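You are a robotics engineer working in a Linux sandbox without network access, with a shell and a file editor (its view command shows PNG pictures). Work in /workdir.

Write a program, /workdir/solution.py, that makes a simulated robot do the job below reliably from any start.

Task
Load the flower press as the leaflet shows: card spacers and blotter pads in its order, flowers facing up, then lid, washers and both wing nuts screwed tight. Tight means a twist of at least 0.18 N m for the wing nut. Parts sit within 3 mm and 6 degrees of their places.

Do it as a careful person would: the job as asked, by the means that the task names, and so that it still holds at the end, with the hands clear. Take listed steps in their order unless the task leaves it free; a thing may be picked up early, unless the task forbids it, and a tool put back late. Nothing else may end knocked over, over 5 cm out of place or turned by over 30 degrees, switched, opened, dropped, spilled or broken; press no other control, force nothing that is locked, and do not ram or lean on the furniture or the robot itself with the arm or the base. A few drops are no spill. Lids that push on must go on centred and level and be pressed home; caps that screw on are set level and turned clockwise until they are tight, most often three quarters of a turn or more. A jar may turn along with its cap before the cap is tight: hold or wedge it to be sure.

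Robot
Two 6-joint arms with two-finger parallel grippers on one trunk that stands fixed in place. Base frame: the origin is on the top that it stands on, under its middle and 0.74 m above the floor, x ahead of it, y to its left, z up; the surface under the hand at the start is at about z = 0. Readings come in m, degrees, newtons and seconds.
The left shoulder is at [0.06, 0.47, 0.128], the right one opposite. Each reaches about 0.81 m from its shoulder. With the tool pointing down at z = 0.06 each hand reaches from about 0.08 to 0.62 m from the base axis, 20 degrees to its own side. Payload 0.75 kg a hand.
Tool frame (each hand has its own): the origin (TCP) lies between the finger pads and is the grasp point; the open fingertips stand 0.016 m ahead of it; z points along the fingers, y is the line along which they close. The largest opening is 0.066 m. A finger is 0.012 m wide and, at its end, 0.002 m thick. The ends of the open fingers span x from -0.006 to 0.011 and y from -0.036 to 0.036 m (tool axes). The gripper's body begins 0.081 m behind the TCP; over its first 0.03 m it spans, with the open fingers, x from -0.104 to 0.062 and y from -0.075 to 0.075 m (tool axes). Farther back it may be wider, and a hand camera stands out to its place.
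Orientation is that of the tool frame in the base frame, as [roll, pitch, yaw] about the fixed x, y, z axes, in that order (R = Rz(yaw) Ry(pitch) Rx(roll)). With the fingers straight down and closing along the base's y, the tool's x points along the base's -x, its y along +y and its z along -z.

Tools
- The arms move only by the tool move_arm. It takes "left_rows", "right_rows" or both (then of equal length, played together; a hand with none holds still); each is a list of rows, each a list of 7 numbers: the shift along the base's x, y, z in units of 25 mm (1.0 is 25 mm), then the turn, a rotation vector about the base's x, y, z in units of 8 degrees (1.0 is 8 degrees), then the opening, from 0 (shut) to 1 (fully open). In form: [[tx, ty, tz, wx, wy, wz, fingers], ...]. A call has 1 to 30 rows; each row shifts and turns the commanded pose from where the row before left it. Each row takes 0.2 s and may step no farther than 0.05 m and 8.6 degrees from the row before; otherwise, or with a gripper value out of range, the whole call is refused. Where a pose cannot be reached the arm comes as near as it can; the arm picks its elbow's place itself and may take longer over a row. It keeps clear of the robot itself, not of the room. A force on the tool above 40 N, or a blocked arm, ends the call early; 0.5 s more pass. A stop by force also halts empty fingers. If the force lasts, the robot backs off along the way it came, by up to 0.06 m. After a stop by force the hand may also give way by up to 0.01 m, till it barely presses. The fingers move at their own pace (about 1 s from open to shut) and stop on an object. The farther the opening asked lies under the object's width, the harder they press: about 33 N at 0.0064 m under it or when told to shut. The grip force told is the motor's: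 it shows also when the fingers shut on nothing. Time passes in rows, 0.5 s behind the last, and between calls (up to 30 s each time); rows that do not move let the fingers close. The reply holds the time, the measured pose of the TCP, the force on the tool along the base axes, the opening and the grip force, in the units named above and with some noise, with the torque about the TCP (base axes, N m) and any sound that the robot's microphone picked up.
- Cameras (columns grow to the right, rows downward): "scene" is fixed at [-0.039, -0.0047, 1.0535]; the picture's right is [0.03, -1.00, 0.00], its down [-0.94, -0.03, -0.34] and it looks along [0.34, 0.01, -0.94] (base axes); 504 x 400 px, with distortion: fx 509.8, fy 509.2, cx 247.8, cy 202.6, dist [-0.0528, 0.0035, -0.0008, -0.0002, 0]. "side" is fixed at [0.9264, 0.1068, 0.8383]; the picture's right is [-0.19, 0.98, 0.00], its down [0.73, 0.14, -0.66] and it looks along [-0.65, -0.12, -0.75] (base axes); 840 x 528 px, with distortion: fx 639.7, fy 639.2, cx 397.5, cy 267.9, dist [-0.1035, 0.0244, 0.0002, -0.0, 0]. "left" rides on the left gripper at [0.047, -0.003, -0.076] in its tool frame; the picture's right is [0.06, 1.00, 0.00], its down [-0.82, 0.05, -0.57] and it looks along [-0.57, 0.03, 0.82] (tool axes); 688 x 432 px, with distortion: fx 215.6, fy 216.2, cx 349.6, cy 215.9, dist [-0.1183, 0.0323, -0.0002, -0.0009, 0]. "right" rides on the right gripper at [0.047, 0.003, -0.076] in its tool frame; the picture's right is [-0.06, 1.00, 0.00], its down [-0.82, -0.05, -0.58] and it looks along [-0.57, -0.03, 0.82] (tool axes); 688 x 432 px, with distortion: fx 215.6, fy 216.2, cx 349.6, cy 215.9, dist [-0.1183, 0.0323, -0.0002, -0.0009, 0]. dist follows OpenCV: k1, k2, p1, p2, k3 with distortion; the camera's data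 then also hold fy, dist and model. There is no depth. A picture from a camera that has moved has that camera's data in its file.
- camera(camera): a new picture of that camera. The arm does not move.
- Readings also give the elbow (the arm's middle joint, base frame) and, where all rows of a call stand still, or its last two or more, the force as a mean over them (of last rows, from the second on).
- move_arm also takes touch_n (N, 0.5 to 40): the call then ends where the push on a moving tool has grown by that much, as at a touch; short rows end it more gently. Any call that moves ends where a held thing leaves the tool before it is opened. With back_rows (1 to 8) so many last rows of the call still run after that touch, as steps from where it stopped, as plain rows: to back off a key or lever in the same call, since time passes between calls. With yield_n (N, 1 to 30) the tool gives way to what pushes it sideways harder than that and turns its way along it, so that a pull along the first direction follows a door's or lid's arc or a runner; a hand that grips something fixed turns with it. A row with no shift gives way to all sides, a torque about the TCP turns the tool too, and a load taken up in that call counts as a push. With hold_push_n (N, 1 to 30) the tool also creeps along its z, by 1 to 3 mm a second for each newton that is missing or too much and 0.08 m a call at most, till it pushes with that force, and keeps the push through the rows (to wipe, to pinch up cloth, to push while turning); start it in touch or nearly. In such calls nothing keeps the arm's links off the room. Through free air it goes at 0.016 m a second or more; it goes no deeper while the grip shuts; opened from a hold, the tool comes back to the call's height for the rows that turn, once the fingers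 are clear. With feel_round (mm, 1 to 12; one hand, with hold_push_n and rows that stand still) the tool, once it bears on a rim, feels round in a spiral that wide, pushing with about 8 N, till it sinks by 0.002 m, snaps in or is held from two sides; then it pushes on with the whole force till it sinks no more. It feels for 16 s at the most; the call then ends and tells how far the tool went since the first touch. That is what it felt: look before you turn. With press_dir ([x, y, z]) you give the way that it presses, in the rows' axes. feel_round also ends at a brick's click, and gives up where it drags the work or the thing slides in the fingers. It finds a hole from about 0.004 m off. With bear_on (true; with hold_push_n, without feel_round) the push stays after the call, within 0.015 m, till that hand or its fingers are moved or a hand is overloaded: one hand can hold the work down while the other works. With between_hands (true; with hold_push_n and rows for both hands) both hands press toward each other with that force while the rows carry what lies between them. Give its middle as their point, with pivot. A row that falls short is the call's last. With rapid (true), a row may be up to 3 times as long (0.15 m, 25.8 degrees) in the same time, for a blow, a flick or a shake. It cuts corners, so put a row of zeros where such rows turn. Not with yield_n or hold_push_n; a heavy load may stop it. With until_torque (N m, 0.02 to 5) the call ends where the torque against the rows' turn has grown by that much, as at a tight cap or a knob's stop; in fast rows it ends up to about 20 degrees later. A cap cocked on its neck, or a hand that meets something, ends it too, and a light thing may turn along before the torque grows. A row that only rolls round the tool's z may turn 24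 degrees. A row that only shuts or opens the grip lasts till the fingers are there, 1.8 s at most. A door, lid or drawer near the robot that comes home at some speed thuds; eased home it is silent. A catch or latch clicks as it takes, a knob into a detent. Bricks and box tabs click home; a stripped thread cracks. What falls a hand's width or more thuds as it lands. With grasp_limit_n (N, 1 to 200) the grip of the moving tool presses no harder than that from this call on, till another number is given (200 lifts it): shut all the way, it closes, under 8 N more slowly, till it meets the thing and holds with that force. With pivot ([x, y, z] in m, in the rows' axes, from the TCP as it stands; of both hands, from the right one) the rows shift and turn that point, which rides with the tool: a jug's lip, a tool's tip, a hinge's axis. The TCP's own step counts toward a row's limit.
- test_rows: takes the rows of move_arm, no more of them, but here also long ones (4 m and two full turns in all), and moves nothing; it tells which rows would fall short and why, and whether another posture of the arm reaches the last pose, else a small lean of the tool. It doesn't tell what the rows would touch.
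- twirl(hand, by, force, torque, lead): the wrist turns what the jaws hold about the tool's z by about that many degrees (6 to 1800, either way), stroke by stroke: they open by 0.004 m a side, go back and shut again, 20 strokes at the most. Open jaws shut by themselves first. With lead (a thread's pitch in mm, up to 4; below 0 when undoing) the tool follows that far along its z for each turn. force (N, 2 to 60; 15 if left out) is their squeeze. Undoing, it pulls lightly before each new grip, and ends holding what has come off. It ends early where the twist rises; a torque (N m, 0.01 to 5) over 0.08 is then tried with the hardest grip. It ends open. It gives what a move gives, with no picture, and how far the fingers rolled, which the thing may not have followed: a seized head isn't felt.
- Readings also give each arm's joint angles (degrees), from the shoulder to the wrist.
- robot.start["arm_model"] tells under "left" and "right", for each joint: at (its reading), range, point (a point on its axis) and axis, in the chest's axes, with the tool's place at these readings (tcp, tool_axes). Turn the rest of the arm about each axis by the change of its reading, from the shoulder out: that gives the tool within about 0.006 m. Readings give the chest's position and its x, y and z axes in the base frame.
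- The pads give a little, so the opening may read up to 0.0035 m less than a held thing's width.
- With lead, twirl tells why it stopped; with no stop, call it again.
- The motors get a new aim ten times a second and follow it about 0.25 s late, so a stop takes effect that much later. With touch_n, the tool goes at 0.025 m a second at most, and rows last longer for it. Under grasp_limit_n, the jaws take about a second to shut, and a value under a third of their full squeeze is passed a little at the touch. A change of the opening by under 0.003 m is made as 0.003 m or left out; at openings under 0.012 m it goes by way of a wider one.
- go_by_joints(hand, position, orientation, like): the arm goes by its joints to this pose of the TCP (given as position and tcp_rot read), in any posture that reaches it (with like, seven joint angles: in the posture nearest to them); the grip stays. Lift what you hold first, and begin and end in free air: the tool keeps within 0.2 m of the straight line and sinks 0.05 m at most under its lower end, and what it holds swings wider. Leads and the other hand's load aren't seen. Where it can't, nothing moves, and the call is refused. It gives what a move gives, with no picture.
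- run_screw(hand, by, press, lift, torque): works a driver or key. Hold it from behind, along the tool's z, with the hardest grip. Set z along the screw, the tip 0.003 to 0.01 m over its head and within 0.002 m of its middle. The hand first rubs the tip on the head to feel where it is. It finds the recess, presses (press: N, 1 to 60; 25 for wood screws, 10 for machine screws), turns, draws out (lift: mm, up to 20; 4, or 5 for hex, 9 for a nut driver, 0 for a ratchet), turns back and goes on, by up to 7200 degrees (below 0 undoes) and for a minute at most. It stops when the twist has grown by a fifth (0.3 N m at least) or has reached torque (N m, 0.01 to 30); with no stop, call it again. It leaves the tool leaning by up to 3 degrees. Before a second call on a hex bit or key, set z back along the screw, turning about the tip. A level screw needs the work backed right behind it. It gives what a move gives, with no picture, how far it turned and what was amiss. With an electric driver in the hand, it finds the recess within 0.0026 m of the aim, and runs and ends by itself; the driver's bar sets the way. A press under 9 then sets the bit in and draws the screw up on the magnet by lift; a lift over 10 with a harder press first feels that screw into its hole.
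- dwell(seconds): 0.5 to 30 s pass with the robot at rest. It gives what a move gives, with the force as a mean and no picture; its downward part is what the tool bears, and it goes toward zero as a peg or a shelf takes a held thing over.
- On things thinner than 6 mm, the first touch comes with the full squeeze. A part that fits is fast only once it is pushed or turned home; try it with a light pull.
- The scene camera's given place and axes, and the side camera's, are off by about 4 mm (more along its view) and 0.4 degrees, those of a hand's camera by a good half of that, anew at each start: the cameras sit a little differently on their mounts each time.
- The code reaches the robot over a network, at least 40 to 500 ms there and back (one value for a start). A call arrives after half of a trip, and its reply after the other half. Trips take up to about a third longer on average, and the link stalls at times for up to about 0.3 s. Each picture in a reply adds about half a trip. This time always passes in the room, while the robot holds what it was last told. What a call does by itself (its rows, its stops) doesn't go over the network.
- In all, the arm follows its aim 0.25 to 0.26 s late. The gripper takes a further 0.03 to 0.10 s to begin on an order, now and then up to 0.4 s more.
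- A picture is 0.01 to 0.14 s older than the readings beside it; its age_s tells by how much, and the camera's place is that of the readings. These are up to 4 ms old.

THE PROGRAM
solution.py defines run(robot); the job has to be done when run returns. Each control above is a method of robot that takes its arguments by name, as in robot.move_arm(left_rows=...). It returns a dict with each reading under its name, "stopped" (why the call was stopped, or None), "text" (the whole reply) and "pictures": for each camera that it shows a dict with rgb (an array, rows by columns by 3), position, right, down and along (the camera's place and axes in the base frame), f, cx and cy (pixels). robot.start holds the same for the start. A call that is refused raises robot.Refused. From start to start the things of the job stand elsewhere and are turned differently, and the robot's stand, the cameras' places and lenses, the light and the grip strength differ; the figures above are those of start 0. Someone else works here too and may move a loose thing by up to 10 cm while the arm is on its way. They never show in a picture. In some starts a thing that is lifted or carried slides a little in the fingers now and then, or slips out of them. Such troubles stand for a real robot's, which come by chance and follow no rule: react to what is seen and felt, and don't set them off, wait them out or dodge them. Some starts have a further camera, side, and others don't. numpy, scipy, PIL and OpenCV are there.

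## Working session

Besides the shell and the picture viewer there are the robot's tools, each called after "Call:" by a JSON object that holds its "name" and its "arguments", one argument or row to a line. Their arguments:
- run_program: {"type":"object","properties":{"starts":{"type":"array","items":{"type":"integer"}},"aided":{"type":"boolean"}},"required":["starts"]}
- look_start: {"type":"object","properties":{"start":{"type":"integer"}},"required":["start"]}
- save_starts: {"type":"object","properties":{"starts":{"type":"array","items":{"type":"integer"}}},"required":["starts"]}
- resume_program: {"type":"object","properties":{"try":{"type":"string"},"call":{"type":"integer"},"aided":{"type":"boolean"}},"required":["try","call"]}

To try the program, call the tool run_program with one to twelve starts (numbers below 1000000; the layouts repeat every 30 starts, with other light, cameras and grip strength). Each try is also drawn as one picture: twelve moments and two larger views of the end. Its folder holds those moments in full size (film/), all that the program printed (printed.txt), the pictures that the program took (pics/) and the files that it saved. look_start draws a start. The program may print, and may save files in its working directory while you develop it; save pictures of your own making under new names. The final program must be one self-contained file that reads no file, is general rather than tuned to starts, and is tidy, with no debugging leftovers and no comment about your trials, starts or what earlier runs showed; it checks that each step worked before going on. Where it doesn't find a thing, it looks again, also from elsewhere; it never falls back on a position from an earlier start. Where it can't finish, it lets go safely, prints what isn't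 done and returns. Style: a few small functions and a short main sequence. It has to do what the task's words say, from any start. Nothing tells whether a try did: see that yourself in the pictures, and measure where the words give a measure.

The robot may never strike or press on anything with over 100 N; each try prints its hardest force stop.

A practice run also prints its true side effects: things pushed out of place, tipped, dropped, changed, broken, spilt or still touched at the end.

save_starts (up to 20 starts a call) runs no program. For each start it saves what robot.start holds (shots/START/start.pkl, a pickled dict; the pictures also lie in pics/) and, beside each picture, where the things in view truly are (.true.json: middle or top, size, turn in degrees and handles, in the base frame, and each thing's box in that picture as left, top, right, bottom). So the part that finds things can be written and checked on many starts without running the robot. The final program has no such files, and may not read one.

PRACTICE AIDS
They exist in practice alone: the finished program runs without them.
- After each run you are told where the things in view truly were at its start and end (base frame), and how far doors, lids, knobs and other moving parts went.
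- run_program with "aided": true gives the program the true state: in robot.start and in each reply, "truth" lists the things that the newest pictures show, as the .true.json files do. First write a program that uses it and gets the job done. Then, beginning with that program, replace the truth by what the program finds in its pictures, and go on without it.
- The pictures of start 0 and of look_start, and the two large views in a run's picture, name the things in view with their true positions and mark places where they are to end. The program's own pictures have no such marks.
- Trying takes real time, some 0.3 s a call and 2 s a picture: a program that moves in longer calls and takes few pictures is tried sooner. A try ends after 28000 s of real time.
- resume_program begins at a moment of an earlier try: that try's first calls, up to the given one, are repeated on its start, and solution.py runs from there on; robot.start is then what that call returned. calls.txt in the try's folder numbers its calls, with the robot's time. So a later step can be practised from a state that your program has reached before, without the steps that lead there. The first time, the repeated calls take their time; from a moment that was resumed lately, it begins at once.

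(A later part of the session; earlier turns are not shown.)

Call:
{"name": "run_program", "arguments": {
  "starts": [212,222,225,226,235,241,253,258,259,263,266,268],
  "aided": true
}}

```text
start 212: the program ran to its end; ended at 586 s after 401 calls; force stops 0; side effects: none; picture: runs/028_start212/film.png
truly, at the start (base frame, m): card spacer middle [0.342, 0.235, 0.022], turned -90.0 degrees; blotter pad middle [0.419, -0.345, 0.022], turned -90.0 degrees; card spacer middle [0.265, -0.345, 0.022], turned -90.0 degrees; blotter pad middle [0.265, 0.235, 0.022], turned -90.0 degrees; card spacer middle [0.496, 0.235, 0.022], turned -90.0 degrees; blotter pad middle [0.42, -0.055, 0.022], turned -90.0 degrees; card spacer middle [0.342, -0.345, 0.022], turned -90.0 degrees; blotter pad middle [0.419, 0.235, 0.022], turned -90.0 degrees; card spacer middle [0.496, -0.345, 0.022], turned -90.0 degrees; press lid middle [0.498, -0.055, 0.025], turned -90.0 degrees; nylon washer middle [0.41, 0.092, 0.022], turned -90.0 degrees; nylon washer middle [0.41, -0.202, 0.022], turned -90.0 degrees; wing nut middle [0.285, -0.086, 0.017], turned 96.0 degrees; wing nut middle [0.206, -0.405, 0.006], turned -121.0 degrees; press base middle [0.33, -0.055, 0.049], turned -90.0 degrees; flower press board middle [0.38, -0.055, 0.01], turned -90.0 degrees
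truly, at the end (base frame, m): card spacer middle [0.329, -0.055, 0.059], turned -90.0 degrees; blotter pad middle [0.329, -0.057, 0.032], turned -90.0 degrees; card spacer middle [0.33, -0.056, 0.036], turned -90.0 degrees; blotter pad middle [0.329, -0.057, 0.04], turned -90.0 degrees; card spacer middle [0.329, -0.057, 0.044], turned -90.0 degrees; blotter pad middle [0.329, -0.056, 0.047], turned -90.0 degrees; card spacer middle [0.33, -0.055, 0.028], turned -90.0 degrees; blotter pad middle [0.329, -0.057, 0.055], turned -90.0 degrees; card spacer middle [0.329, -0.055, 0.051], turned -90.0 degrees; press lid middle [0.33, -0.055, 0.066], turned -90.0 degrees; nylon washer middle [0.331, 0.015, 0.073], turned -90.0 degrees; nylon washer middle [0.33, -0.126, 0.073], turned -90.0 degrees; wing nut middle [0.285, -0.086, 0.017], turned 96.0 degrees; wing nut middle [0.205, -0.406, 0.006], turned -121.0 degrees; press base middle [0.33, -0.056, 0.049], turned -90.0 degrees; flower press board middle [0.38, -0.055, 0.01], turned -90.0 degrees
TypeError: The numpy boolean negative, the `-` operator, is not supported, use the `~` operator or the logical_not function instead.

start 222: the program ran to its end; ended at 714 s after 427 calls; force stops 0; side effects: none; picture: runs/028_start222/film.png
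truly, at the start (base frame, m): card spacer middle [0.342, 0.235, 0.022], turned -90.0 degrees; blotter pad middle [0.419, -0.345, 0.022], turned -90.0 degrees; card spacer middle [0.265, -0.345, 0.022], turned -90.0 degrees; blotter pad middle [0.265, 0.235, 0.022], turned -90.0 degrees; card spacer middle [0.496, 0.235, 0.022], turned -90.0 degrees; blotter pad middle [0.42, -0.055, 0.022], turned -90.0 degrees; card spacer middle [0.342, -0.345, 0.022], turned -90.0 degrees; blotter pad middle [0.419, 0.235, 0.022], turned -90.0 degrees; card spacer middle [0.496, -0.345, 0.022], turned -90.0 degrees; press lid middle [0.498, -0.055, 0.025], turned -90.0 degrees; nylon washer middle [0.41, 0.092, 0.022], turned -90.0 degrees; nylon washer middle [0.41, -0.202, 0.022], turned -90.0 degrees; wing nut middle [0.209, 0.082, 0.006], turned 78.0 degrees; wing nut middle [0.204, -0.047, 0.006], turned -78.0 degrees; press base middle [0.33, -0.055, 0.049], turned -90.0 degrees; flower press board middle [0.38, -0.055, 0.01], turned -90.0 degrees
truly, at the end (base frame, m): card spacer middle [0.33, -0.055, 0.059], turned -90.0 degrees; blotter pad middle [0.331, -0.054, 0.032], turned -89.0 degrees; card spacer middle [0.331, -0.054, 0.028], turned -90.0 degrees; blotter pad middle [0.33, -0.056, 0.04], turned -90.0 degrees; card spacer middle [0.329, -0.056, 0.044], turned -90.0 degrees; blotter pad middle [0.329, -0.054, 0.047], turned -90.0 degrees; card spacer middle [0.329, -0.054, 0.036], turned -89.0 degrees; blotter pad middle [0.329, -0.054, 0.055], turned -90.0 degrees; card spacer middle [0.329, -0.055, 0.051], turned -90.0 degrees; press lid middle [0.33, -0.055, 0.066], turned -90.0 degrees; nylon washer middle [0.33, 0.014, 0.073], turned -90.0 degrees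; nylon washer middle [0.33, -0.125, 0.073], turned -90.0 degrees; wing nut middle [0.209, 0.082, 0.006], turned 78.0 degrees; wing nut middle [0.204, -0.047, 0.006], turned -78.0 degrees; press base middle [0.33, -0.055, 0.049], turned -90.0 degrees; flower press board middle [0.38, -0.055, 0.01], turned -90.0 degrees
TypeError: The numpy boolean negative, the `-` operator, is not supported, use the `~` operator or the logical_not function instead.

start 225: the program ran to its end; ended at 677 s after 403 calls; force stops 0; side effects: none; picture: runs/028_start225/film.png
truly, at the start (base frame, m): card spacer middle [0.342, 0.235, 0.022], turned -90.0 degrees; blotter pad middle [0.419, -0.345, 0.022], turned -90.0 degrees; card spacer middle [0.265, -0.345, 0.022], turned -90.0 degrees; blotter pad middle [0.265, 0.235, 0.022], turned -90.0 degrees; card spacer middle [0.496, 0.235, 0.022], turned -90.0 degrees; blotter pad middle [0.42, -0.055, 0.022], turned -90.0 degrees; card spacer middle [0.342, -0.345, 0.022], turned -90.0 degrees; blotter pad middle [0.419, 0.235, 0.022], turned -90.0 degrees; card spacer middle [0.496, -0.345, 0.022], turned -90.0 degrees; press lid middle [0.498, -0.055, 0.025], turned -90.0 degrees; nylon washer middle [0.41, 0.092, 0.022], turned -90.0 degrees; nylon washer middle [0.41, -0.202, 0.022], turned -90.0 degrees; wing nut middle [0.219, -0.136, 0.01], turned 33.0 degrees; wing nut middle [0.172, 0.105, 0.006], turned 138.0 degrees; press base middle [0.33, -0.055, 0.049], turned -90.0 degrees; flower press board middle [0.38, -0.055, 0.01], turned -90.0 degrees
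truly, at the end (base frame, m): card spacer middle [0.332, -0.056, 0.059], turned -90.0 degrees; blotter pad middle [0.331, -0.055, 0.032], turned -90.0 degrees; card spacer middle [0.332, -0.055, 0.028], turned -90.0 degrees; blotter pad middle [0.332, -0.056, 0.04], turned -90.0 degrees; card spacer middle [0.332, -0.057, 0.044], turned -90.0 degrees; blotter pad middle [0.332, -0.057, 0.047], turned -90.0 degrees; card spacer middle [0.332, -0.057, 0.036], turned -90.0 degrees; blotter pad middle [0.332, -0.057, 0.055], turned -90.0 degrees; card spacer middle [0.332, -0.056, 0.051], turned -90.0 degrees; press lid middle [0.332, -0.057, 0.066], turned -90.0 degrees; nylon washer middle [0.331, 0.014, 0.073], turned -89.0 degrees; nylon washer middle [0.331, -0.125, 0.073], turned -91.0 degrees; wing nut middle [0.219, -0.136, 0.01], turned 33.0 degrees; wing nut middle [0.172, 0.105, 0.006], turned 138.0 degrees; press base middle [0.331, -0.056, 0.049], turned -90.0 degrees; flower press board middle [0.38, -0.055, 0.01], turned -90.0 degrees
TypeError: The numpy boolean negative, the `-` operator, is not supported, use the `~` operator or the logical_not function instead.

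start 226: the program ran to its end; ended at 540 s after 378 calls; force stops 0; side effects: none; picture: runs/028_start226/film.png
truly, at the start (base frame, m): card spacer middle [0.292, 0.335, 0.022], turned -90.0 degrees; blotter pad middle [0.369, -0.245, 0.022], turned -90.0 degrees; card spacer middle [0.215, -0.245, 0.022], turned -90.0 degrees; blotter pad middle [0.215, 0.335, 0.022], turned -90.0 degrees; card spacer middle [0.446, 0.335, 0.022], turned -90.0 degrees; blotter pad middle [0.37, 0.045, 0.022], turned -90.0 degrees; card spacer middle [0.292, -0.245, 0.022], turned -90.0 degrees; blotter pad middle [0.369, 0.335, 0.022], turned -90.0 degrees; card spacer middle [0.446, -0.245, 0.022], turned -90.0 degrees; press lid middle [0.448, 0.045, 0.025], turned -90.0 degrees; nylon washer middle [0.36, 0.192, 0.022], turned -90.0 degrees; nylon washer middle [0.36, -0.102, 0.022], turned -90.0 degrees; wing nut middle [0.221, 0.174, 0.017], turned 119.0 degrees; wing nut middle [0.152, 0.1, 0.006], turned 2.0 degrees; press base middle [0.28, 0.045, 0.049], turned -90.0 degrees; flower press board middle [0.33, 0.045, 0.01], turned -90.0 degrees
truly, at the end (base frame, m): card spacer middle [0.279, 0.044, 0.051], turned -90.0 degrees; blotter pad middle [0.281, 0.046, 0.032], turned -90.0 degrees; card spacer middle [0.28, 0.045, 0.028], turned -90.0 degrees; blotter pad middle [0.28, 0.045, 0.04], turned -91.0 degrees; card spacer middle [0.279, 0.043, 0.044], turned -90.0 degrees; blotter pad middle [0.279, 0.043, 0.047], turned -90.0 degrees; card spacer middle [0.279, 0.045, 0.036], turned -91.0 degrees; blotter pad middle [0.278, 0.043, 0.055], turned -91.0 degrees; card spacer middle [0.279, 0.044, 0.059], turned -90.0 degrees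; press lid middle [0.279, 0.043, 0.066], turned -90.0 degrees; nylon washer middle [0.279, 0.114, 0.073], turned -90.0 degrees; nylon washer middle [0.279, -0.026, 0.073], turned -91.0 degrees; wing nut middle [0.221, 0.174, 0.017], turned 119.0 degrees; wing nut middle [0.152, 0.1, 0.006], turned 2.0 degrees; press base middle [0.279, 0.044, 0.049], turned -90.0 degrees; flower press board middle [0.33, 0.045, 0.01], turned -90.0 degrees
TypeError: The numpy boolean negative, the `-` operator, is not supported, use the `~` operator or the logical_not function instead.

start 235: the program ran to its end; ended at 673 s after 410 calls; force stops 0; side effects: none; picture: runs/028_start235/film.png
truly, at the start (base frame, m): card spacer middle [0.292, 0.335, 0.022], turned -90.0 degrees; blotter pad middle [0.369, -0.245, 0.022], turned -90.0 degrees; card spacer middle [0.215, -0.245, 0.022], turned -90.0 degrees; blotter pad middle [0.215, 0.335, 0.022], turned -90.0 degrees; card spacer middle [0.446, 0.335, 0.022], turned -90.0 degrees; blotter pad middle [0.37, 0.045, 0.022], turned -90.0 degrees; card spacer middle [0.292, -0.245, 0.022], turned -90.0 degrees; blotter pad middle [0.369, 0.335, 0.022], turned -90.0 degrees; card spacer middle [0.446, -0.245, 0.022], turned -90.0 degrees; press lid middle [0.448, 0.045, 0.025], turned -90.0 degrees; nylon washer middle [0.36, 0.192, 0.022], turned -90.0 degrees; nylon washer middle [0.36, -0.102, 0.022], turned -90.0 degrees; wing nut middle [0.219, 0.071, 0.017], turned 155.0 degrees; wing nut middle [0.161, -0.059, 0.008], turned 140.0 degrees; press base middle [0.28, 0.045, 0.049], turned -90.0 degrees; flower press board middle [0.33, 0.045, 0.01], turned -90.0 degrees
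truly, at the end (base frame, m): card spacer middle [0.28, 0.043, 0.051], turned -90.0 degrees; blotter pad middle [0.279, 0.045, 0.032], turned -90.0 degrees; card spacer middle [0.279, 0.045, 0.028], turned -90.0 degrees; blotter pad middle [0.281, 0.044, 0.04], turned -90.0 degrees; card spacer middle [0.281, 0.043, 0.044], turned -90.0 degrees; blotter pad middle [0.281, 0.043, 0.047], turned -90.0 degrees; card spacer middle [0.279, 0.044, 0.036], turned -90.0 degrees; blotter pad middle [0.281, 0.043, 0.055], turned -90.0 degrees; card spacer middle [0.28, 0.044, 0.059], turned -90.0 degrees; press lid middle [0.28, 0.043, 0.066], turned -91.0 degrees; nylon washer middle [0.28, 0.114, 0.073], turned -91.0 degrees; nylon washer middle [0.279, -0.026, 0.073], turned -91.0 degrees; wing nut middle [0.219, 0.071, 0.017], turned 155.0 degrees; wing nut middle [0.161, -0.059, 0.008], turned 140.0 degrees; press base middle [0.28, 0.044, 0.049], turned -90.0 degrees; flower press board middle [0.33, 0.045, 0.01], turned -90.0 degrees
TypeError: The numpy boolean negative, the `-` operator, is not supported, use the `~` operator or the logical_not function instead.

start 241: the program ran to its end; ended at 667 s after 399 calls; force stops 0; side effects: none; picture: runs/028_start241/film.png
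truly, at the start (base frame, m): card spacer middle [0.342, 0.235, 0.022], turned -90.0 degrees; blotter pad middle [0.419, -0.345, 0.022], turned -90.0 degrees; card spacer middle [0.265, -0.345, 0.022], turned -90.0 degrees; blotter pad middle [0.265, 0.235, 0.022], turned -90.0 degrees; card spacer middle [0.496, 0.235, 0.022], turned -90.0 degrees; blotter pad middle [0.42, -0.055, 0.022], turned -90.0 degrees; card spacer middle [0.342, -0.345, 0.022], turned -90.0 degrees; blotter pad middle [0.419, 0.235, 0.022], turned -90.0 degrees; card spacer middle [0.496, -0.345, 0.022], turned -90.0 degrees; press lid middle [0.498, -0.055, 0.025], turned -90.0 degrees; nylon washer middle [0.41, 0.092, 0.022], turned -90.0 degrees; nylon washer middle [0.41, -0.202, 0.022], turned -90.0 degrees; wing nut middle [0.196, -0.129, 0.006], turned -163.0 degrees; wing nut middle [0.244, -0.075, 0.017], turned 98.0 degrees; press base middle [0.33, -0.055, 0.049], turned -90.0 degrees; flower press board middle [0.38, -0.055, 0.01], turned -90.0 degrees
truly, at the end (base frame, m): card spacer middle [0.332, -0.056, 0.044], turned -90.0 degrees; blotter pad middle [0.331, -0.055, 0.032], turned -90.0 degrees; card spacer middle [0.331, -0.054, 0.051], turned -90.0 degrees; blotter pad middle [0.331, -0.055, 0.04], turned -90.0 degrees; card spacer middle [0.331, -0.055, 0.059], turned -90.0 degrees; blotter pad middle [0.331, -0.055, 0.047], turned -90.0 degrees; card spacer middle [0.332, -0.054, 0.036], turned -90.0 degrees; blotter pad middle [0.332, -0.054, 0.055], turned -90.0 degrees; card spacer middle [0.331, -0.055, 0.028], turned -90.0 degrees; press lid middle [0.332, -0.054, 0.066], turned -90.0 degrees; nylon washer middle [0.331, 0.015, 0.073], turned -90.0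 degrees; nylon washer middle [0.332, -0.125, 0.073], turned -91.0 degrees; wing nut middle [0.196, -0.129, 0.006], turned -163.0 degrees; wing nut middle [0.244, -0.075, 0.017], turned 98.0 degrees; press base middle [0.331, -0.055, 0.049], turned -90.0 degrees; flower press board middle [0.38, -0.055, 0.01], turned -90.0 degrees
TypeError: The numpy boolean negative, the `-` operator, is not supported, use the `~` operator or the logical_not function instead.

start 253: the program ran to its end; ended at 628 s after 436 calls; force stops 0; side effects: none; picture: runs/028_start253/film.png
truly, at the start (base frame, m): card spacer middle [0.342, 0.235, 0.022], turned -90.0 degrees; blotter pad middle [0.419, -0.345, 0.022], turned -90.0 degrees; card spacer middle [0.265, -0.345, 0.022], turned -90.0 degrees; blotter pad middle [0.265, 0.235, 0.022], turned -90.0 degrees; card spacer middle [0.496, 0.235, 0.022], turned -90.0 degrees; blotter pad middle [0.42, -0.055, 0.022], turned -90.0 degrees; card spacer middle [0.342, -0.345, 0.022], turned -90.0 degrees; blotter pad middle [0.419, 0.235, 0.022], turned -90.0 degrees; card spacer middle [0.496, -0.345, 0.022], turned -90.0 degrees; press lid middle [0.498, -0.055, 0.025], turned -90.0 degrees; nylon washer middle [0.41, 0.092, 0.022], turned -90.0 degrees; nylon washer middle [0.41, -0.202, 0.022], turned -90.0 degrees; wing nut middle [0.21, -0.222, 0.005], turned -90.0 degrees; wing nut middle [0.248, -0.055, 0.017], turned -167.0 degrees; press base middle [0.33, -0.055, 0.049], turned -90.0 degrees; flower press board middle [0.38, -0.055, 0.01], turned -90.0 degrees
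truly, at the end (base frame, m): card spacer middle [0.33, -0.056, 0.059], turned -90.0 degrees; blotter pad middle [0.33, -0.054, 0.032], turned -90.0 degrees; card spacer middle [0.328, -0.054, 0.036], turned -90.0 degrees; blotter pad middle [0.328, -0.055, 0.04], turned -90.0 degrees; card spacer middle [0.329, -0.055, 0.044], turned -90.0 degrees; blotter pad middle [0.329, -0.056, 0.047], turned -90.0 degrees; card spacer middle [0.329, -0.055, 0.028], turned -90.0 degrees; blotter pad middle [0.328, -0.056, 0.055], turned -90.0 degrees; card spacer middle [0.328, -0.054, 0.051], turned -90.0 degrees; press lid middle [0.33, -0.055, 0.066], turned -90.0 degrees; nylon washer middle [0.33, 0.015, 0.073], turned -90.0 degrees; nylon washer middle [0.33, -0.125, 0.073], turned -90.0 degrees; wing nut middle [0.21, -0.222, 0.005], turned -90.0 degrees; wing nut middle [0.248, -0.055, 0.017], turned -167.0 degrees; press base middle [0.329, -0.055, 0.049], turned -90.0 degrees; flower press board middle [0.38, -0.055, 0.01], turned -90.0 degrees
TypeError: The numpy boolean negative, the `-` operator, is not supported, use the `~` operator or the logical_not function instead.

start 258: the program ran to its end; ended at 668 s after 429 calls; force stops 0; side effects: none; picture: runs/028_start258/film.png
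truly, at the start (base frame, m): card spacer middle [0.342, 0.235, 0.022], turned -90.0 degrees; blotter pad middle [0.419, -0.345, 0.022], turned -90.0 degrees; card spacer middle [0.265, -0.345, 0.022], turned -90.0 degrees; blotter pad middle [0.265, 0.235, 0.022], turned -90.0 degrees; card spacer middle [0.496, 0.235, 0.022], turned -90.0 degrees; blotter pad middle [0.42, -0.055, 0.022], turned -90.0 degrees; card spacer middle [0.342, -0.345, 0.022], turned -90.0 degrees; blotter pad middle [0.419, 0.235, 0.022], turned -90.0 degrees; card spacer middle [0.496, -0.345, 0.022], turned -90.0 degrees; press lid middle [0.498, -0.055, 0.025], turned -90.0 degrees; nylon washer middle [0.41, 0.092, 0.022], turned -90.0 degrees; nylon washer middle [0.41, -0.202, 0.022], turned -90.0 degrees; wing nut middle [0.19, -0.016, 0.006], turned 52.0 degrees; wing nut middle [0.189, -0.194, 0.006], turned -96.0 degrees; press base middle [0.33, -0.055, 0.049], turned -90.0 degrees; flower press board middle [0.38, -0.055, 0.01], turned -90.0 degrees
truly, at the end (base frame, m): card spacer middle [0.332, -0.055, 0.059], turned -90.0 degrees; blotter pad middle [0.329, -0.054, 0.032], turned -90.0 degrees; card spacer middle [0.331, -0.054, 0.051], turned -90.0 degrees; blotter pad middle [0.33, -0.055, 0.04], turned -90.0 degrees; card spacer middle [0.329, -0.055, 0.044], turned -90.0 degrees; blotter pad middle [0.33, -0.054, 0.047], turned -90.0 degrees; card spacer middle [0.33, -0.054, 0.036], turned -90.0 degrees; blotter pad middle [0.332, -0.055, 0.055], turned -90.0 degrees; card spacer middle [0.33, -0.054, 0.028], turned -90.0 degrees; press lid middle [0.33, -0.056, 0.066], turned -90.0 degrees; nylon washer middle [0.331, 0.015, 0.073], turned -90.0 degrees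; nylon washer middle [0.331, -0.125, 0.073], turned -90.0 degrees; wing nut middle [0.19, -0.016, 0.006], turned 52.0 degrees; wing nut middle [0.189, -0.194, 0.006], turned -96.0 degrees; press base middle [0.33, -0.055, 0.049], turned -90.0 degrees; flower press board middle [0.38, -0.055, 0.01], turned -90.0 degrees
TypeError: The numpy boolean negative, the `-` operator, is not supported, use the `~` operator or the logical_not function instead.

start 259: the program ran to its end; ended at 765 s after 401 calls; force stops 0; side effects: none; picture: runs/028_start259/film.png
truly, at the start (base frame, m): card spacer middle [0.342, 0.235, 0.022], turned -90.0 degrees; blotter pad middle [0.419, -0.345, 0.022], turned -90.0 degrees; card spacer middle [0.265, -0.345, 0.022], turned -90.0 degrees; blotter pad middle [0.265, 0.235, 0.022], turned -90.0 degrees; card spacer middle [0.496, 0.235, 0.022], turned -90.0 degrees; blotter pad middle [0.42, -0.055, 0.022], turned -90.0 degrees; card spacer middle [0.342, -0.345, 0.022], turned -90.0 degrees; blotter pad middle [0.419, 0.235, 0.022], turned -90.0 degrees; card spacer middle [0.496, -0.345, 0.022], turned -90.0 degrees; press lid middle [0.498, -0.055, 0.025], turned -90.0 degrees; nylon washer middle [0.41, 0.092, 0.022], turned -90.0 degrees; nylon washer middle [0.41, -0.202, 0.022], turned -90.0 degrees; wing nut middle [0.186, 0.021, 0.006], turned 1.0 degrees; wing nut middle [0.175, -0.277, 0.006], turned -128.0 degrees; press base middle [0.33, -0.055, 0.049], turned -90.0 degrees; flower press board middle [0.38, -0.055, 0.01], turned -90.0 degrees
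truly, at the end (base frame, m): card spacer middle [0.331, -0.057, 0.059], turned -90.0 degrees; blotter pad middle [0.33, -0.055, 0.032], turned -90.0 degrees; card spacer middle [0.331, -0.056, 0.028], turned -90.0 degrees; blotter pad middle [0.328, -0.057, 0.04], turned -90.0 degrees; card spacer middle [0.329, -0.057, 0.044], turned -90.0 degrees; blotter pad middle [0.33, -0.055, 0.047], turned -90.0 degrees; card spacer middle [0.331, -0.055, 0.036], turned -90.0 degrees; blotter pad middle [0.33, -0.057, 0.055], turned -90.0 degrees; card spacer middle [0.33, -0.057, 0.051], turned -90.0 degrees; press lid middle [0.33, -0.057, 0.066], turned -90.0 degrees; nylon washer middle [0.33, 0.014, 0.073], turned -89.0 degrees; nylon washer middle [0.331, -0.126, 0.073], turned -89.0 degrees; wing nut middle [0.186, 0.021, 0.006], turned 1.0 degrees; wing nut middle [0.175, -0.278, 0.006], turned -128.0 degrees; press base middle [0.33, -0.056, 0.049], turned -90.0 degrees; flower press board middle [0.38, -0.055, 0.01], turned -90.0 degrees
TypeError: The numpy boolean negative, the `-` operator, is not supported, use the `~` operator or the logical_not function instead.

start 263: the program ran to its end; ended at 628 s after 396 calls; force stops 0; side effects: none; picture: runs/028_start263/film.png
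truly, at the start (base frame, m): card spacer middle [0.342, 0.235, 0.022], turned -90.0 degrees; blotter pad middle [0.419, -0.345, 0.022], turned -90.0 degrees; card spacer middle [0.265, -0.345, 0.022], turned -90.0 degrees; blotter pad middle [0.265, 0.235, 0.022], turned -90.0 degrees; card spacer middle [0.496, 0.235, 0.022], turned -90.0 degrees; blotter pad middle [0.42, -0.055, 0.022], turned -90.0 degrees; card spacer middle [0.342, -0.345, 0.022], turned -90.0 degrees; blotter pad middle [0.419, 0.235, 0.022], turned -90.0 degrees; card spacer middle [0.496, -0.345, 0.022], turned -90.0 degrees; press lid middle [0.498, -0.055, 0.025], turned -90.0 degrees; nylon washer middle [0.41, 0.092, 0.022], turned -90.0 degrees; nylon washer middle [0.41, -0.202, 0.022], turned -90.0 degrees; wing nut middle [0.186, 0.18, 0.006], turned 38.0 degrees; wing nut middle [0.187, 0.008, 0.006], turned 102.0 degrees; press base middle [0.33, -0.055, 0.049], turned -90.0 degrees; flower press board middle [0.38, -0.055, 0.01], turned -90.0 degrees
truly, at the end (base frame, m): card spacer middle [0.328, -0.056, 0.059], turned -90.0 degrees; blotter pad middle [0.33, -0.055, 0.032], turned -90.0 degrees; card spacer middle [0.33, -0.056, 0.028], turned -90.0 degrees; blotter pad middle [0.329, -0.057, 0.04], turned -90.0 degrees; card spacer middle [0.33, -0.056, 0.044], turned -90.0 degrees; blotter pad middle [0.33, -0.056, 0.047], turned -90.0 degrees; card spacer middle [0.331, -0.055, 0.036], turned -90.0 degrees; blotter pad middle [0.33, -0.056, 0.055], turned -90.0 degrees; card spacer middle [0.33, -0.057, 0.051], turned -90.0 degrees; press lid middle [0.329, -0.055, 0.066], turned -90.0 degrees; nylon washer middle [0.329, 0.014, 0.073], turned -90.0 degrees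; nylon washer middle [0.329, -0.125, 0.073], turned -69.0 degrees; wing nut middle [0.187, 0.181, 0.006], turned 38.0 degrees; wing nut middle [0.187, 0.008, 0.006], turned 102.0 degrees; press base middle [0.329, -0.056, 0.049], turned -90.0 degrees; flower press board middle [0.38, -0.055, 0.01], turned -90.0 degrees
TypeError: The numpy boolean negative, the `-` operator, is not supported, use the `~` operator or the logical_not function instead.

start 266: the program ran to its end; ended at 616 s after 394 calls; force stops 0; side effects: none; picture: runs/028_start266/film.png
truly, at the start (base frame, m): card spacer middle [0.342, 0.235, 0.022], turned -90.0 degrees; blotter pad middle [0.419, -0.345, 0.022], turned -90.0 degrees; card spacer middle [0.265, -0.345, 0.022], turned -90.0 degrees; blotter pad middle [0.265, 0.235, 0.022], turned -90.0 degrees; card spacer middle [0.496, 0.235, 0.022], turned -90.0 degrees; blotter pad middle [0.42, -0.055, 0.022], turned -90.0 degrees; card spacer middle [0.342, -0.345, 0.022], turned -90.0 degrees; blotter pad middle [0.419, 0.235, 0.022], turned -90.0 degrees; card spacer middle [0.496, -0.345, 0.022], turned -90.0 degrees; press lid middle [0.498, -0.055, 0.025], turned -90.0 degrees; nylon washer middle [0.41, 0.092, 0.022], turned -90.0 degrees; nylon washer middle [0.41, -0.202, 0.022], turned -90.0 degrees; wing nut middle [0.239, 0.099, 0.017], turned 159.0 degrees; wing nut middle [0.207, -0.308, 0.005], turned 1.0 degrees; press base middle [0.33, -0.055, 0.049], turned -90.0 degrees; flower press board middle [0.38, -0.055, 0.01], turned -90.0 degrees
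truly, at the end (base frame, m): card spacer middle [0.331, -0.054, 0.044], turned -90.0 degrees; blotter pad middle [0.33, -0.054, 0.032], turned -90.0 degrees; card spacer middle [0.331, -0.054, 0.051], turned -90.0 degrees; blotter pad middle [0.331, -0.054, 0.04], turned -90.0 degrees; card spacer middle [0.33, -0.054, 0.059], turned -90.0 degrees; blotter pad middle [0.331, -0.054, 0.047], turned -90.0 degrees; card spacer middle [0.331, -0.054, 0.036], turned -90.0 degrees; blotter pad middle [0.331, -0.054, 0.055], turned -90.0 degrees; card spacer middle [0.331, -0.053, 0.028], turned -90.0 degrees; press lid middle [0.33, -0.055, 0.066], turned -90.0 degrees; nylon washer middle [0.33, 0.016, 0.073], turned -90.0 degrees; nylon washer middle [0.33, -0.124, 0.073], turned -91.0 degrees; wing nut middle [0.239, 0.099, 0.017], turned 159.0 degrees; wing nut middle [0.207, -0.308, 0.005], turned 1.0 degrees; press base middle [0.33, -0.054, 0.049], turned -90.0 degrees; flower press board middle [0.38, -0.055, 0.01], turned -90.0 degrees
TypeError: The numpy boolean negative, the `-` operator, is not supported, use the `~` operator or the logical_not function instead.

start 268: the program ran to its end; ended at 653 s after 410 calls; force stops 0; side effects: none; picture: runs/028_start268/film.png
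truly, at the start (base frame, m): card spacer middle [0.342, 0.235, 0.022], turned -90.0 degrees; blotter pad middle [0.419, -0.345, 0.022], turned -90.0 degrees; card spacer middle [0.265, -0.345, 0.022], turned -90.0 degrees; blotter pad middle [0.265, 0.235, 0.022], turned -90.0 degrees; card spacer middle [0.496, 0.235, 0.022], turned -90.0 degrees; blotter pad middle [0.42, -0.055, 0.022], turned -90.0 degrees; card spacer middle [0.342, -0.345, 0.022], turned -90.0 degrees; blotter pad middle [0.419, 0.235, 0.022], turned -90.0 degrees; card spacer middle [0.496, -0.345, 0.022], turned -90.0 degrees; press lid middle [0.498, -0.055, 0.025], turned -90.0 degrees; nylon washer middle [0.41, 0.092, 0.022], turned -90.0 degrees; nylon washer middle [0.41, -0.202, 0.022], turned -90.0 degrees; wing nut middle [0.161, 0.064, 0.006], turned -120.0 degrees; wing nut middle [0.173, 0.005, 0.006], turned -110.0 degrees; press base middle [0.33, -0.055, 0.049], turned -90.0 degrees; flower press board middle [0.38, -0.055, 0.01], turned -90.0 degrees
truly, at the end (base frame, m): card spacer middle [0.331, -0.056, 0.044], turned -90.0 degrees; blotter pad middle [0.331, -0.057, 0.032], turned -90.0 degrees; card spacer middle [0.33, -0.056, 0.051], turned -90.0 degrees; blotter pad middle [0.331, -0.055, 0.04], turned -90.0 degrees; card spacer middle [0.332, -0.057, 0.059], turned -90.0 degrees; blotter pad middle [0.331, -0.056, 0.047], turned -90.0 degrees; card spacer middle [0.329, -0.057, 0.036], turned -90.0 degrees; blotter pad middle [0.33, -0.057, 0.055], turned -90.0 degrees; card spacer middle [0.331, -0.056, 0.028], turned -90.0 degrees; press lid middle [0.332, -0.055, 0.066], turned -90.0 degrees; nylon washer middle [0.331, 0.014, 0.073], turned -90.0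 degrees; nylon washer middle [0.331, -0.126, 0.073], turned -92.0 degrees; wing nut middle [0.161, 0.064, 0.006], turned -120.0 degrees; wing nut middle [0.173, 0.005, 0.006], turned -110.0 degrees; press base middle [0.33, -0.056, 0.049], turned -90.0 degrees; flower press board middle [0.38, -0.055, 0.01], turned -90.0 degrees
TypeError: The numpy boolean negative, the `-` operator, is not supported, use the `~` operator or the logical_not function instead.
```

```bash
cd /workdir && tail -20 runs/028_start212/log.txt && cat src/h_nuts.py src/z_main.py; ls runs/028_*/state_nut*
```

```text
  File "solution.py", line 1939, in load_press
    persist(world, fasten_nut, side)
    ~~~~~~~^^^^^^^^^^^^^^^^^^^^^^^^^
  File "solution.py", line 2044, in persist
    return _persist(world, step, *a)
  File "solution.py", line 1917, in persist
    return step(world, *arguments)
  File "solution.py", line 1866, in fasten_nut
    start_nut(world, side)
    ~~~~~~~~~^^^^^^^^^^^^^
  File "solution.py", line 1777, in start_nut
    arm, place = next_nut(world, side)
                 ~~~~~~~~^^^^^^^^^^^^^
  File "solution.py", line 1547, in next_nut
    return max(choices, key=merit)
  File "solution.py", line 1541, in merit
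    return -far - world.failures(place, arm) // 2, on_lid, place[1] * side, arm.side * side
           ^^^^
TypeError: The numpy boolean negative, the `-` operator, is not supported, use the `~` operator or the logical_not function instead.



# ---------------------------------------------------------------- setting the nuts upright

# Ways to get at a lying nut, each with a rank of its roughness. Pinches and cages: the turn from the
# line of the wings, and the pads' height on the nut. Leans: how far, and to which side of the hand.
PINCHES = [(off, height, rank + abs(off) / 18) for off in (0, -20, 20)
           for height, rank in ((0.012, 0.0), (0.009, 0.6), (0.007, 1.6))]
CAGES = [(90 + off, 0.009, abs(off) / 12) for off in (0, -15, 15)]
LEANS = [(0, 0, 0.0)] + [(lean, toward, lean / 10 + lean * abs(np.sin(np.radians(toward))) / 3)
                         for lean in (8, 15, 22, 30) for toward in (0, 180, 30, 150, -30, -150)]


class HeldNut(Held):
    """A wing nut between the fingers."""

    def __init__(self, arm, where):
        self.arm, self.origin = arm, arm.tool()
        self.relative, self.bottom = inverse(arm.camera()) @ where, 0.0

    def measure(self, view):
        guess, axes = view.pose @ self.relative, self.arm.tool(view.q)[:3, :3]
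        seen = [Silhouette(view, carry(guess, NUT_MIDDLE))]
        best, fit = fit_nut(seen, guess, np.r_[0.002, 0.001, 0.0001, 0.004, 0.004, 0.1], axes=axes)
        log("in hand", fit, gap(best, guess) * 1e3)
        if fit < 0.8:
            pivot = pose(carry(guess, NUT_GRIP), axes)
            guesses = [pivot @ turn(Y, swing) @ turn(Z, spin) @ inverse(pivot) @ guess
                       for swing in range(-100, 101, 20) for spin in range(-45, 46, 15)]
            for T in sorted(guesses, key=lambda T: -seen[0].overlap(T))[:3]:
                other, other_fit = fit_nut(seen, T, np.r_[0.004, 0.002, 0.001, 0.2, 0.2, 0.2], axes=axes)
                log("in hand, wider", other_fit, gap(other, guess) * 1e3)
                if other_fit > fit + 0.04:
                    best, fit = other, other_fit
        if fit > 0.65:
            self.relative = inverse(view.pose) @ best
        view.hide(carry(view.pose @ self.relative, NUT_POINTS))
        return fit > 0.65


def look_for_nuts(world, arm):
    """Take a picture and note where it shows loose nuts."""
    view = world.look(arm)
    hide_kit(world, view, world.fastened)
    for place, area in brass_spots(world, view):
        others = nuts_apart_from(world, place)
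        if area > 2e-4 or len(others) == len(world.nuts):
            world.nuts = others + [place]
    log("nuts", [p * 1e3 for p in world.nuts])
    return view


def nuts_apart_from(world, place):
    return [other for other in world.nuts if np.linalg.norm(other[:2] - place[:2]) > 0.023]


def seek_nuts(world):
    """Look from one place after another till the loose nuts are known, or at least one."""
    for lookouts in (NUT_LOOKOUTS[:2], NUT_LOOKOUTS[2:]):
        for arm, lookout in product((world.busy, world.arm(-world.busy.side)), lookouts):
            if len(world.nuts) + len(world.fastened) < 2 and visit(world, arm, lookout):
                look_for_nuts(world, arm)
    if not world.nuts:
        raise Failed("no wing nut is to be seen")


def next_nut(world, side):
    """The nut for this side's stud and the arm to take it: one on the lid, else the nearest, unless it has failed."""
    def merit(choice):
        arm, place = choice
        on_lid = place[2] > world.top()
        far = arm.distance(place) > (0.57 if on_lid else 0.53)
        return -far - world.failures(place, arm) // 2, on_lid, place[1] * side, arm.side * side

    seek_nuts(world)
    choices = [(arm, place) for arm, place in product(world.arms, world.nuts) if arm.distance(place) < 0.62]
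    if not choices:
        raise Failed("no wing nut is within reach")
    return max(choices, key=merit)


def on_level(T, level):
    """The tool, raised or lowered till its open fingertips touch this level."""
    tips = [[PAD_MIDDLE + x, y, FINGERTIP] for x in (-0.0055, 0.0055) for y in (-0.02, 0.02)]
    return shifted(T, (level - carry(T, tips)[:, 2].min()) * Z)


def tip_grasps(arm, nut, level):
    """Tool poses on a nut's wing tips from which it can be set upright, best first."""
    wings, grip = nut[:3, 0], carry(nut, NUT_GRIP)
    yaw = heading(wings) + 90
    if slant(nut) < 20:
        usual = heading(grip - arm.points[0]) + 60
        for flip in (0, 180):
            yield downward(grip, usual + wrap(yaw - usual, 180) + flip) @ pose([-0.001, 0, 0.007 - FINGERTIP])
        return
    yaw += 180 * (abs(wrap(yaw - heading(nut[:3, 2]))) > 90)
    rise = np.degrees(np.arcsin(wings[2])) * np.sign(wings @ downward(grip, yaw)[:3, 1])
    for lean in np.arange(np.clip(slant(nut) - 90, 0, 20), slant(nut) - 108, -4):
        T = downward(grip, yaw) @ turn(X, np.clip(rise, -15, 15) - rise) @ turn(Y, lean)
        yield on_level(T @ pose([-0.001, 0, 0.002 - FINGERTIP]), level)


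def rough_grasps(nut, level, ways, roughest=np.inf):
    """Tool poses with the fingers on either side of a nut, the least rough first."""
    yaw = heading(nut[:3, 0]) + 90
    ranked = sorted((way[2] + lean[2], *way[:2], *lean[:2]) for way, lean in product(ways, LEANS))
    for (rank, off, height, lean, toward), flip in product(ranked, (0, 180)):
        if rank < roughest:
            T = turn(carry(turn(Z, yaw + off + toward), Y), lean) @ downward((0, 0, 0), yaw + off + flip)
            T = shifted(T, carry(nut, height * Z)) @ inverse(pad(0.002))
            yield on_level(T @ pose(across(T, nut).mean() * Y), level)


def across(T, nut):
    """From where to where the nut reaches along the line that the fingers close on."""
    places = carry(inverse(T) @ nut, NUT_POINTS)[:, 1]
    return np.array([places.min(), places.max()])


def with_room(arm, blocks, nut, grasps, moves=(), spare=0.009):
    """Those grasps that the hand has room and reach for, also after these moves: (grasp, opening, moved grasps)."""
    for T in grasps:
        opening, way = np.ptp(across(T, nut)) + spare, [move @ T for move in moves]
        points = hand_points(round(opening, 3))
        if all(clear(blocks, P, points) for P in (T, *way)) and arm.reaches(at_height(T, TRAVEL), T, *way):
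            yield T, opening, way


def slides(arm, blocks, nut, level):
    """Shifts, each with a turn after it, that bring a hemmed-in nut to where it is easy to take."""
    middle = carry(nut, NUT_MIDDLE)
    for distance, spin, direction in product((0.02, 0.035, 0.05), (0, 45, -45, 90, -90), range(0, 360, 45)):
        shift = pose(distance * carry(turn(Z, direction), X))
        turned = shift @ pose(middle) @ turn(Z, spin) @ pose(-middle)
        end = resting_nut(np.r_[carry(turned, middle)[:2], level], heading(nut[:3, 2]) + spin + 90, 98, 0)
        way = [shifted(nut, share * shift[:3, 3]) for share in (0.5, 1)]
        if all(clear(blocks, shifted(T, 0.002 * Z), NUT_POINTS) for T in (*way, end)):
            if any(with_room(arm, blocks, end, islice(tip_grasps(arm, end, level), 4), spare=0.022)):
                yield shift, turned


def nut_plans(world, arm, nut):
    """What the hand can do with a nut, best first: take it, brush its wing off an edge, cage and slide it."""
    middle = carry(nut, NUT_MIDDLE)
    blocks, level = obstacles(world, nuts_apart_from(world, middle)), ground(world, middle)
    down = -np.sign(nut[2, 0]) * nut[:3, 0]
    if abs(down[2]) > 0.33 and any(ground(world, point - 0.004 * down) > level for point in carry(nut, NUT_POINTS)):
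        for distance in (0.025, 0.014):
            brush = pose(distance * unit(down * [1, 1, 0]))
            yield from with_room(arm, blocks, nut, rough_grasps(nut, BOARD_TOP + 0.001, PINCHES, 3), [brush])
    yield from with_room(arm, blocks, nut, tip_grasps(arm, nut, level))
    yield from with_room(arm, blocks, nut, rough_grasps(nut, level, PINCHES, 1.6))
    cages = [plan[0] for plan in islice(with_room(arm, blocks, nut, rough_grasps(nut, level, CAGES)), 6)]
    for moves in slides(arm, blocks, nut, level) if cages else ():
        yield from with_room(arm, blocks, nut, cages, moves)
    yield from with_room(arm, blocks, nut, rough_grasps(nut, level, PINCHES))
    raise Failed("there is no room to grasp a wing nut")


def lookouts_on(world, arm, place):
    """Poses from which the hand's camera has a free view down on place, the steepest first."""
    blocks, away = obstacles(world, []), heading(np.array([0.33, 0.25 * arm.side, 0]) - place)
    stands = (0.0, 10), (0.05, 18), (0.09, 22), (0.13, 26), (0.16, 30)
    for (distance, tilt), swing, yaw in product(stands, (0, 50, -50), (0, 50, -50)):
        spot = np.r_[place[:2], TRAVEL + 0.005] + carry(turn(Z, away + swing), distance * X)
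        T = downward(spot, away + swing + yaw, tilt)
        q, sight = arm.solve(T), np.linspace(place, (T @ arm.mount())[:3, 3], 15)
        if q is not None and q[2] < np.radians(140) and clear(blocks, T, hand_points(FULL_OPENING)):
            if all(ground(world, point) < point[2] for point in sight):
                yield T


def sight_nut(world, arm, place):
    """Look at a nut from two directions, since glare may blind one; the views, and where the nut is now."""
    lookouts = list(lookouts_on(world, arm, place))[2 * world.failures(place, arm):]
    if not lookouts:
        raise Failed(f"the {arm.name} hand cannot look at a wing nut")
    eyes = [(T @ arm.mount())[:3, 3] for T in lookouts]
    other = np.argmax([min(np.linalg.norm(eye - eyes[0]), 0.08) for eye in eyes])
    world.nuts, views = nuts_apart_from(world, place), []
    for T in (lookouts[other], lookouts[0]):
        travel(arm, T, opening=FULL_OPENING)
        views.append(look_for_nuts(world, arm))
    near = [other for other in world.nuts if np.linalg.norm(other[:2] - place[:2]) < 0.035]
    if not near:
        raise Failed("the wing nut is not where it was")
    return views, min(near, key=lambda other: np.linalg.norm(other - place))


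def reach_nut(world, arm, place):
    """Bring the open fingers down round the nut at about this place; its pose and the plan for it."""
    world.aim, nut = (arm, place), None
    take_turn(world, arm)
    views, place = sight_nut(world, arm, place)
    for height in (0.04, 0.014, None):
        nut, fits = locate_nut(world, views, place, nut)
        place = carry(nut, NUT_MIDDLE)
        log("nut", place * 1e3, "tilt", slant(nut), "axis", heading(nut[:3, 2]), "roll", np.degrees(np.arcsin(nut[2, 0])), "fit", fits, nutz())
        if np.median(fits) < 0.6 or fits[-1] < 0.45:
            raise Failed("the wing nut cannot be made out")
        grasp, opening, slide = next(nut_plans(world, arm, nut))
        if height:
            travel(arm, at_height(grasp, min(grasp[2, 3] + height, TRAVEL)), opening=opening, speed=0.12)
            views.append(look_for_nuts(world, arm))
    log("grasp yaw", heading(grasp[:3, 1]) - 90, "lean", 180 - slant(grasp), "opening", opening)
    travel(arm, shifted(grasp, 0.006 * Z), opening=opening, speed=0.06)
    arm.settle(shifted(grasp, 0.006 * Z), within=(0.0012, 0.001, 1.0), tries=4)
    arm.go(shifted(grasp, -0.0015 * (slant(nut) > 20 and not slide) * Z), speed=0.03, learn=0)
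    world.nuts = nuts_apart_from(world, place)
    return nut, grasp, opening, slide


def pick_nut(world, arm, place):
    """Take the nut at about this place by its wing tips, or slide it into the open; whether it is taken.

    The fingers never shut on its hub, for it would wedge on the one between its wings.
    """
    nut, grasp, opening, slide = reach_nut(world, arm, place)
    if slide:
        arm.grip(CAGE if opening < NUT_SPAN + 0.003 else opening)
        log("gripped nut", arm.width, "slide", gap(slide[-1], grasp) * 1e3)
        arm.go(*slide, speed=0.04, learn=0)
        world.nuts.append(carry(slide[-1] @ inverse(grasp) @ nut, NUT_MIDDLE))
        let_go(arm, opening + 0.004)
        log("RESULT", nutz())
        return False
    arm.grip(NUT_SPAN - 0.008)
    arm.rest()
    log("gripped nut", arm.width, gap(grasp, arm.tool()) * 1e3, arm.force)
    if arm.width < NUT_SPAN - 0.005:
        raise Failed("the fingers have missed the wing nut")
    offset = carry(inverse(arm.tool()), carry(grasp, [0, 0, FINGERTIP]))[1]
    arm.held = HeldNut(arm, shifted(nut, -offset * arm.tool()[:3, 1]))
    arm.go(shifted(arm.tool(), 0.02 * Z), at_height(arm.tool(), TRAVEL), speed=0.1, opening=0.0, learn=0)
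    check_hold(world, arm)
    log("holding", untwist(arm.held.frame())[:3] * 1e3, "tilt", 180 - slant(arm.held.frame()), nutz())
    return True


def over(held, rotation, spot):
    """The tool's pose with this rotation at which the held nut hangs just above spot."""
    nut = rotation @ held.frame()
    lowest = np.r_[carry(nut, NUT_MIDDLE)[:2], carry(nut, NUT_POINTS)[:, 2].min() - 0.001]
    return shifted(rotation, spot - lowest)


def lid_poses(world, arm, side):
    """Tool poses that set the held nut on the lid, so nearly upright that it falls on its base."""
    wings, _, axis = arm.held.frame()[:3, :3].T
    upright = np.degrees(np.arctan2(axis[0], -axis[2]))
    if abs(upright) > 30 and (abs(wings[1]) < 0.9 or arm.width < NUT_SPAN - 0.006):
        return
    places = side * np.array([0.03, 0.022, 0.01, -0.025])
    tilts = np.clip(upright, -76, 66) - np.sign(upright) * np.arange(0, 15, 4)
    for along, tilt, yaw in product(places, tilts, (90, 40, 30, 50, 105)):
        spot = carry(at_height(world.studs.pose, world.top()), along * Y)
        T = over(arm.held, downward((0, 0, 0), -(yaw + 180 * (tilt > 0)) * arm.side, tilt), spot)
        if slant(T @ arm.held.frame()) < 32:
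            yield T


def table_poses(world, arm):
    """Tool poses that lay the held nut on the open table, its wings toward the hand that is to take it."""
    taker = -arm.side if arm.side in world.fastened else arm.side
    places = (0.12, 0.19, 0.05, 0.26) if taker == arm.side else (0.04, 0.0, -0.03)
    for direction, y in product((90, 45, 135, 0, -90), places):
        spot = np.array([world.middle[0] + BOARD_AHEAD - BOARD_SIZE[0] / 2 - 0.045, y * taker, 0])
        turned = turn(Z, direction * taker - heading(arm.held.pose()[:3, 2]))
        if all(np.linalg.norm(other[:2] - spot[:2]) > 0.06 for other in world.nuts):
            yield over(arm.held, turned @ pose(rotation=arm.tool()[:3, :3]), spot)


def set_nut_down(world, arm, side):
    """Set the held nut upright on the lid, or else lay it where it is easier to take."""
    opening = max(arm.width + 0.012, 2 * np.abs(carry(arm.held.frame(), NUT_POINTS)[:, 1]).max() + 0.008)
    blocks, points = obstacles(world, world.nuts), np.r_[hand_points(opening), hand_points(arm.width)]
    for T in [*lid_poses(world, arm, side), *table_poses(world, arm)]:
        above = at_height(T, TRAVEL + 0.0007 * (180 - slant(T)))
        if clear(blocks, shifted(T, 0.002 * Z), points) and arm.reaches(above, T):
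            break
    else:
        raise Failed("there is no room to put a wing nut down")
    spot = carry(T @ arm.held.frame(), NUT_MIDDLE) * [1, 1, 0]
    spot[2] = ground(world, spot)
    log("set down", spot * 1e3, "lean", 180 - slant(T), "nut", slant(T @ arm.held.frame()), np.degrees(arm.solve(T)))
    arm.go(above, speed=0.17)
    check_hold(world, arm)
    T = over(arm.held, pose(rotation=T[:3, :3]), spot)
    arm.go(shifted(T, 0.008 * Z), speed=0.08)
    arm.settle(shifted(T, 0.008 * Z), within=(0.002, 0.001, 1.5), tries=3)
    arm.go(shifted(T, -0.002 * Z), speed=0.02, learn=0)
    log("down", gap(T, arm.tool()) * 1e3, arm.force, slant(arm.held.pose()))
    world.nuts.append(spot + 0.007 * Z)
    let_go(arm, opening, above[2, 3])


# ---------------------------------------------------------------- the job

def back_off(world, arm):
    """After a setback: put back what the hand holds, open and lift it, and look round."""
    held, arm.held = arm.held, None
    arm.rest()
    if held and arm.width > EMPTY:
        travel(arm, shifted(held.origin, 0.003 * Z), speed=0.1, learn=0)
    if arm.width > EMPTY:
        arm.grip(np.clip(arm.width + 0.012, 0.036, FULL_OPENING))
    arm.follow([np.clip(arm.q, JOINT_ROOM[:, 0] + 0.02, JOINT_ROOM[:, 1] - 0.02)])
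    for height in (0.16, 0.14, TRAVEL):
        if arm.solve(at_height(arm.tool(), height), arm.q) is not None:
            arm.go(at_height(arm.tool(), height), speed=0.1, learn=0)
            break
    arm.resync()
    arm.grip(FULL_OPENING)
    if "washer" in to_be_fitted(world):
        world.look(arm, search=True)
    else:
        look_for_nuts(world, arm)


def persist(world, step, *arguments):
    """Do a step of the job, anew after each setback."""
    for attempt in range(TRIES):
        try:
            if attempt:
                back_off(world, world.busy)
            return step(world, *arguments)
        except (Failed, world.robot.Refused) as trouble:
            log("SETBACK", step.__name__, arguments, trouble)
            world.mishaps += [world.aim] if world.aim else []
            reason = trouble
        finally:
            world.aim = None
    raise reason


def to_be_fitted(world):
    parts = [NAMES[kind] for kind in (*ORDER, "washer", "washer")]
    return parts[len(world.stack[1:]):] + ["wing nut"] * (2 - len(world.tightened))


def load_press(world):
    persist(world, find_press)
    for kind in ORDER:
        persist(world, stack_plate, kind)
    for side in (world.busy.side, -world.busy.side):
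        persist(world, stack_washer, side)
    for side in persist(world, nut_order):
        persist(world, fasten_nut, side)


def run(robot):
    world = World(robot)
    try:
        load_press(world)
        print("The press is loaded and screwed tight.")
    except (Failed, robot.Refused) as trouble:
        print(f"Not finished, as {trouble}. Not fitted or not tight: {', '.join(to_be_fitted(world))}.")
        with suppress(Failed, robot.Refused):
            back_off(world, world.busy)
    for arm in world.arms:
        with suppress(Failed, robot.Refused):
            park(arm)
runs/028_start212/state_nut_order_391.pkl
runs/028_start222/state_nut_order_424.pkl
runs/028_start225/state_nut_order_397.pkl
runs/028_start226/state_nut_order_372.pkl
runs/028_start235/state_nut_order_407.pkl
runs/028_start241/state_nut_order_393.pkl
runs/028_start253/state_nut_order_426.pkl
runs/028_start258/state_nut_order_423.pkl
runs/028_start259/state_nut_order_391.pkl
runs/028_start263/state_nut_order_393.pkl
runs/028_start266/state_nut_order_384.pkl
runs/028_start268/state_nut_order_407.pkl
```

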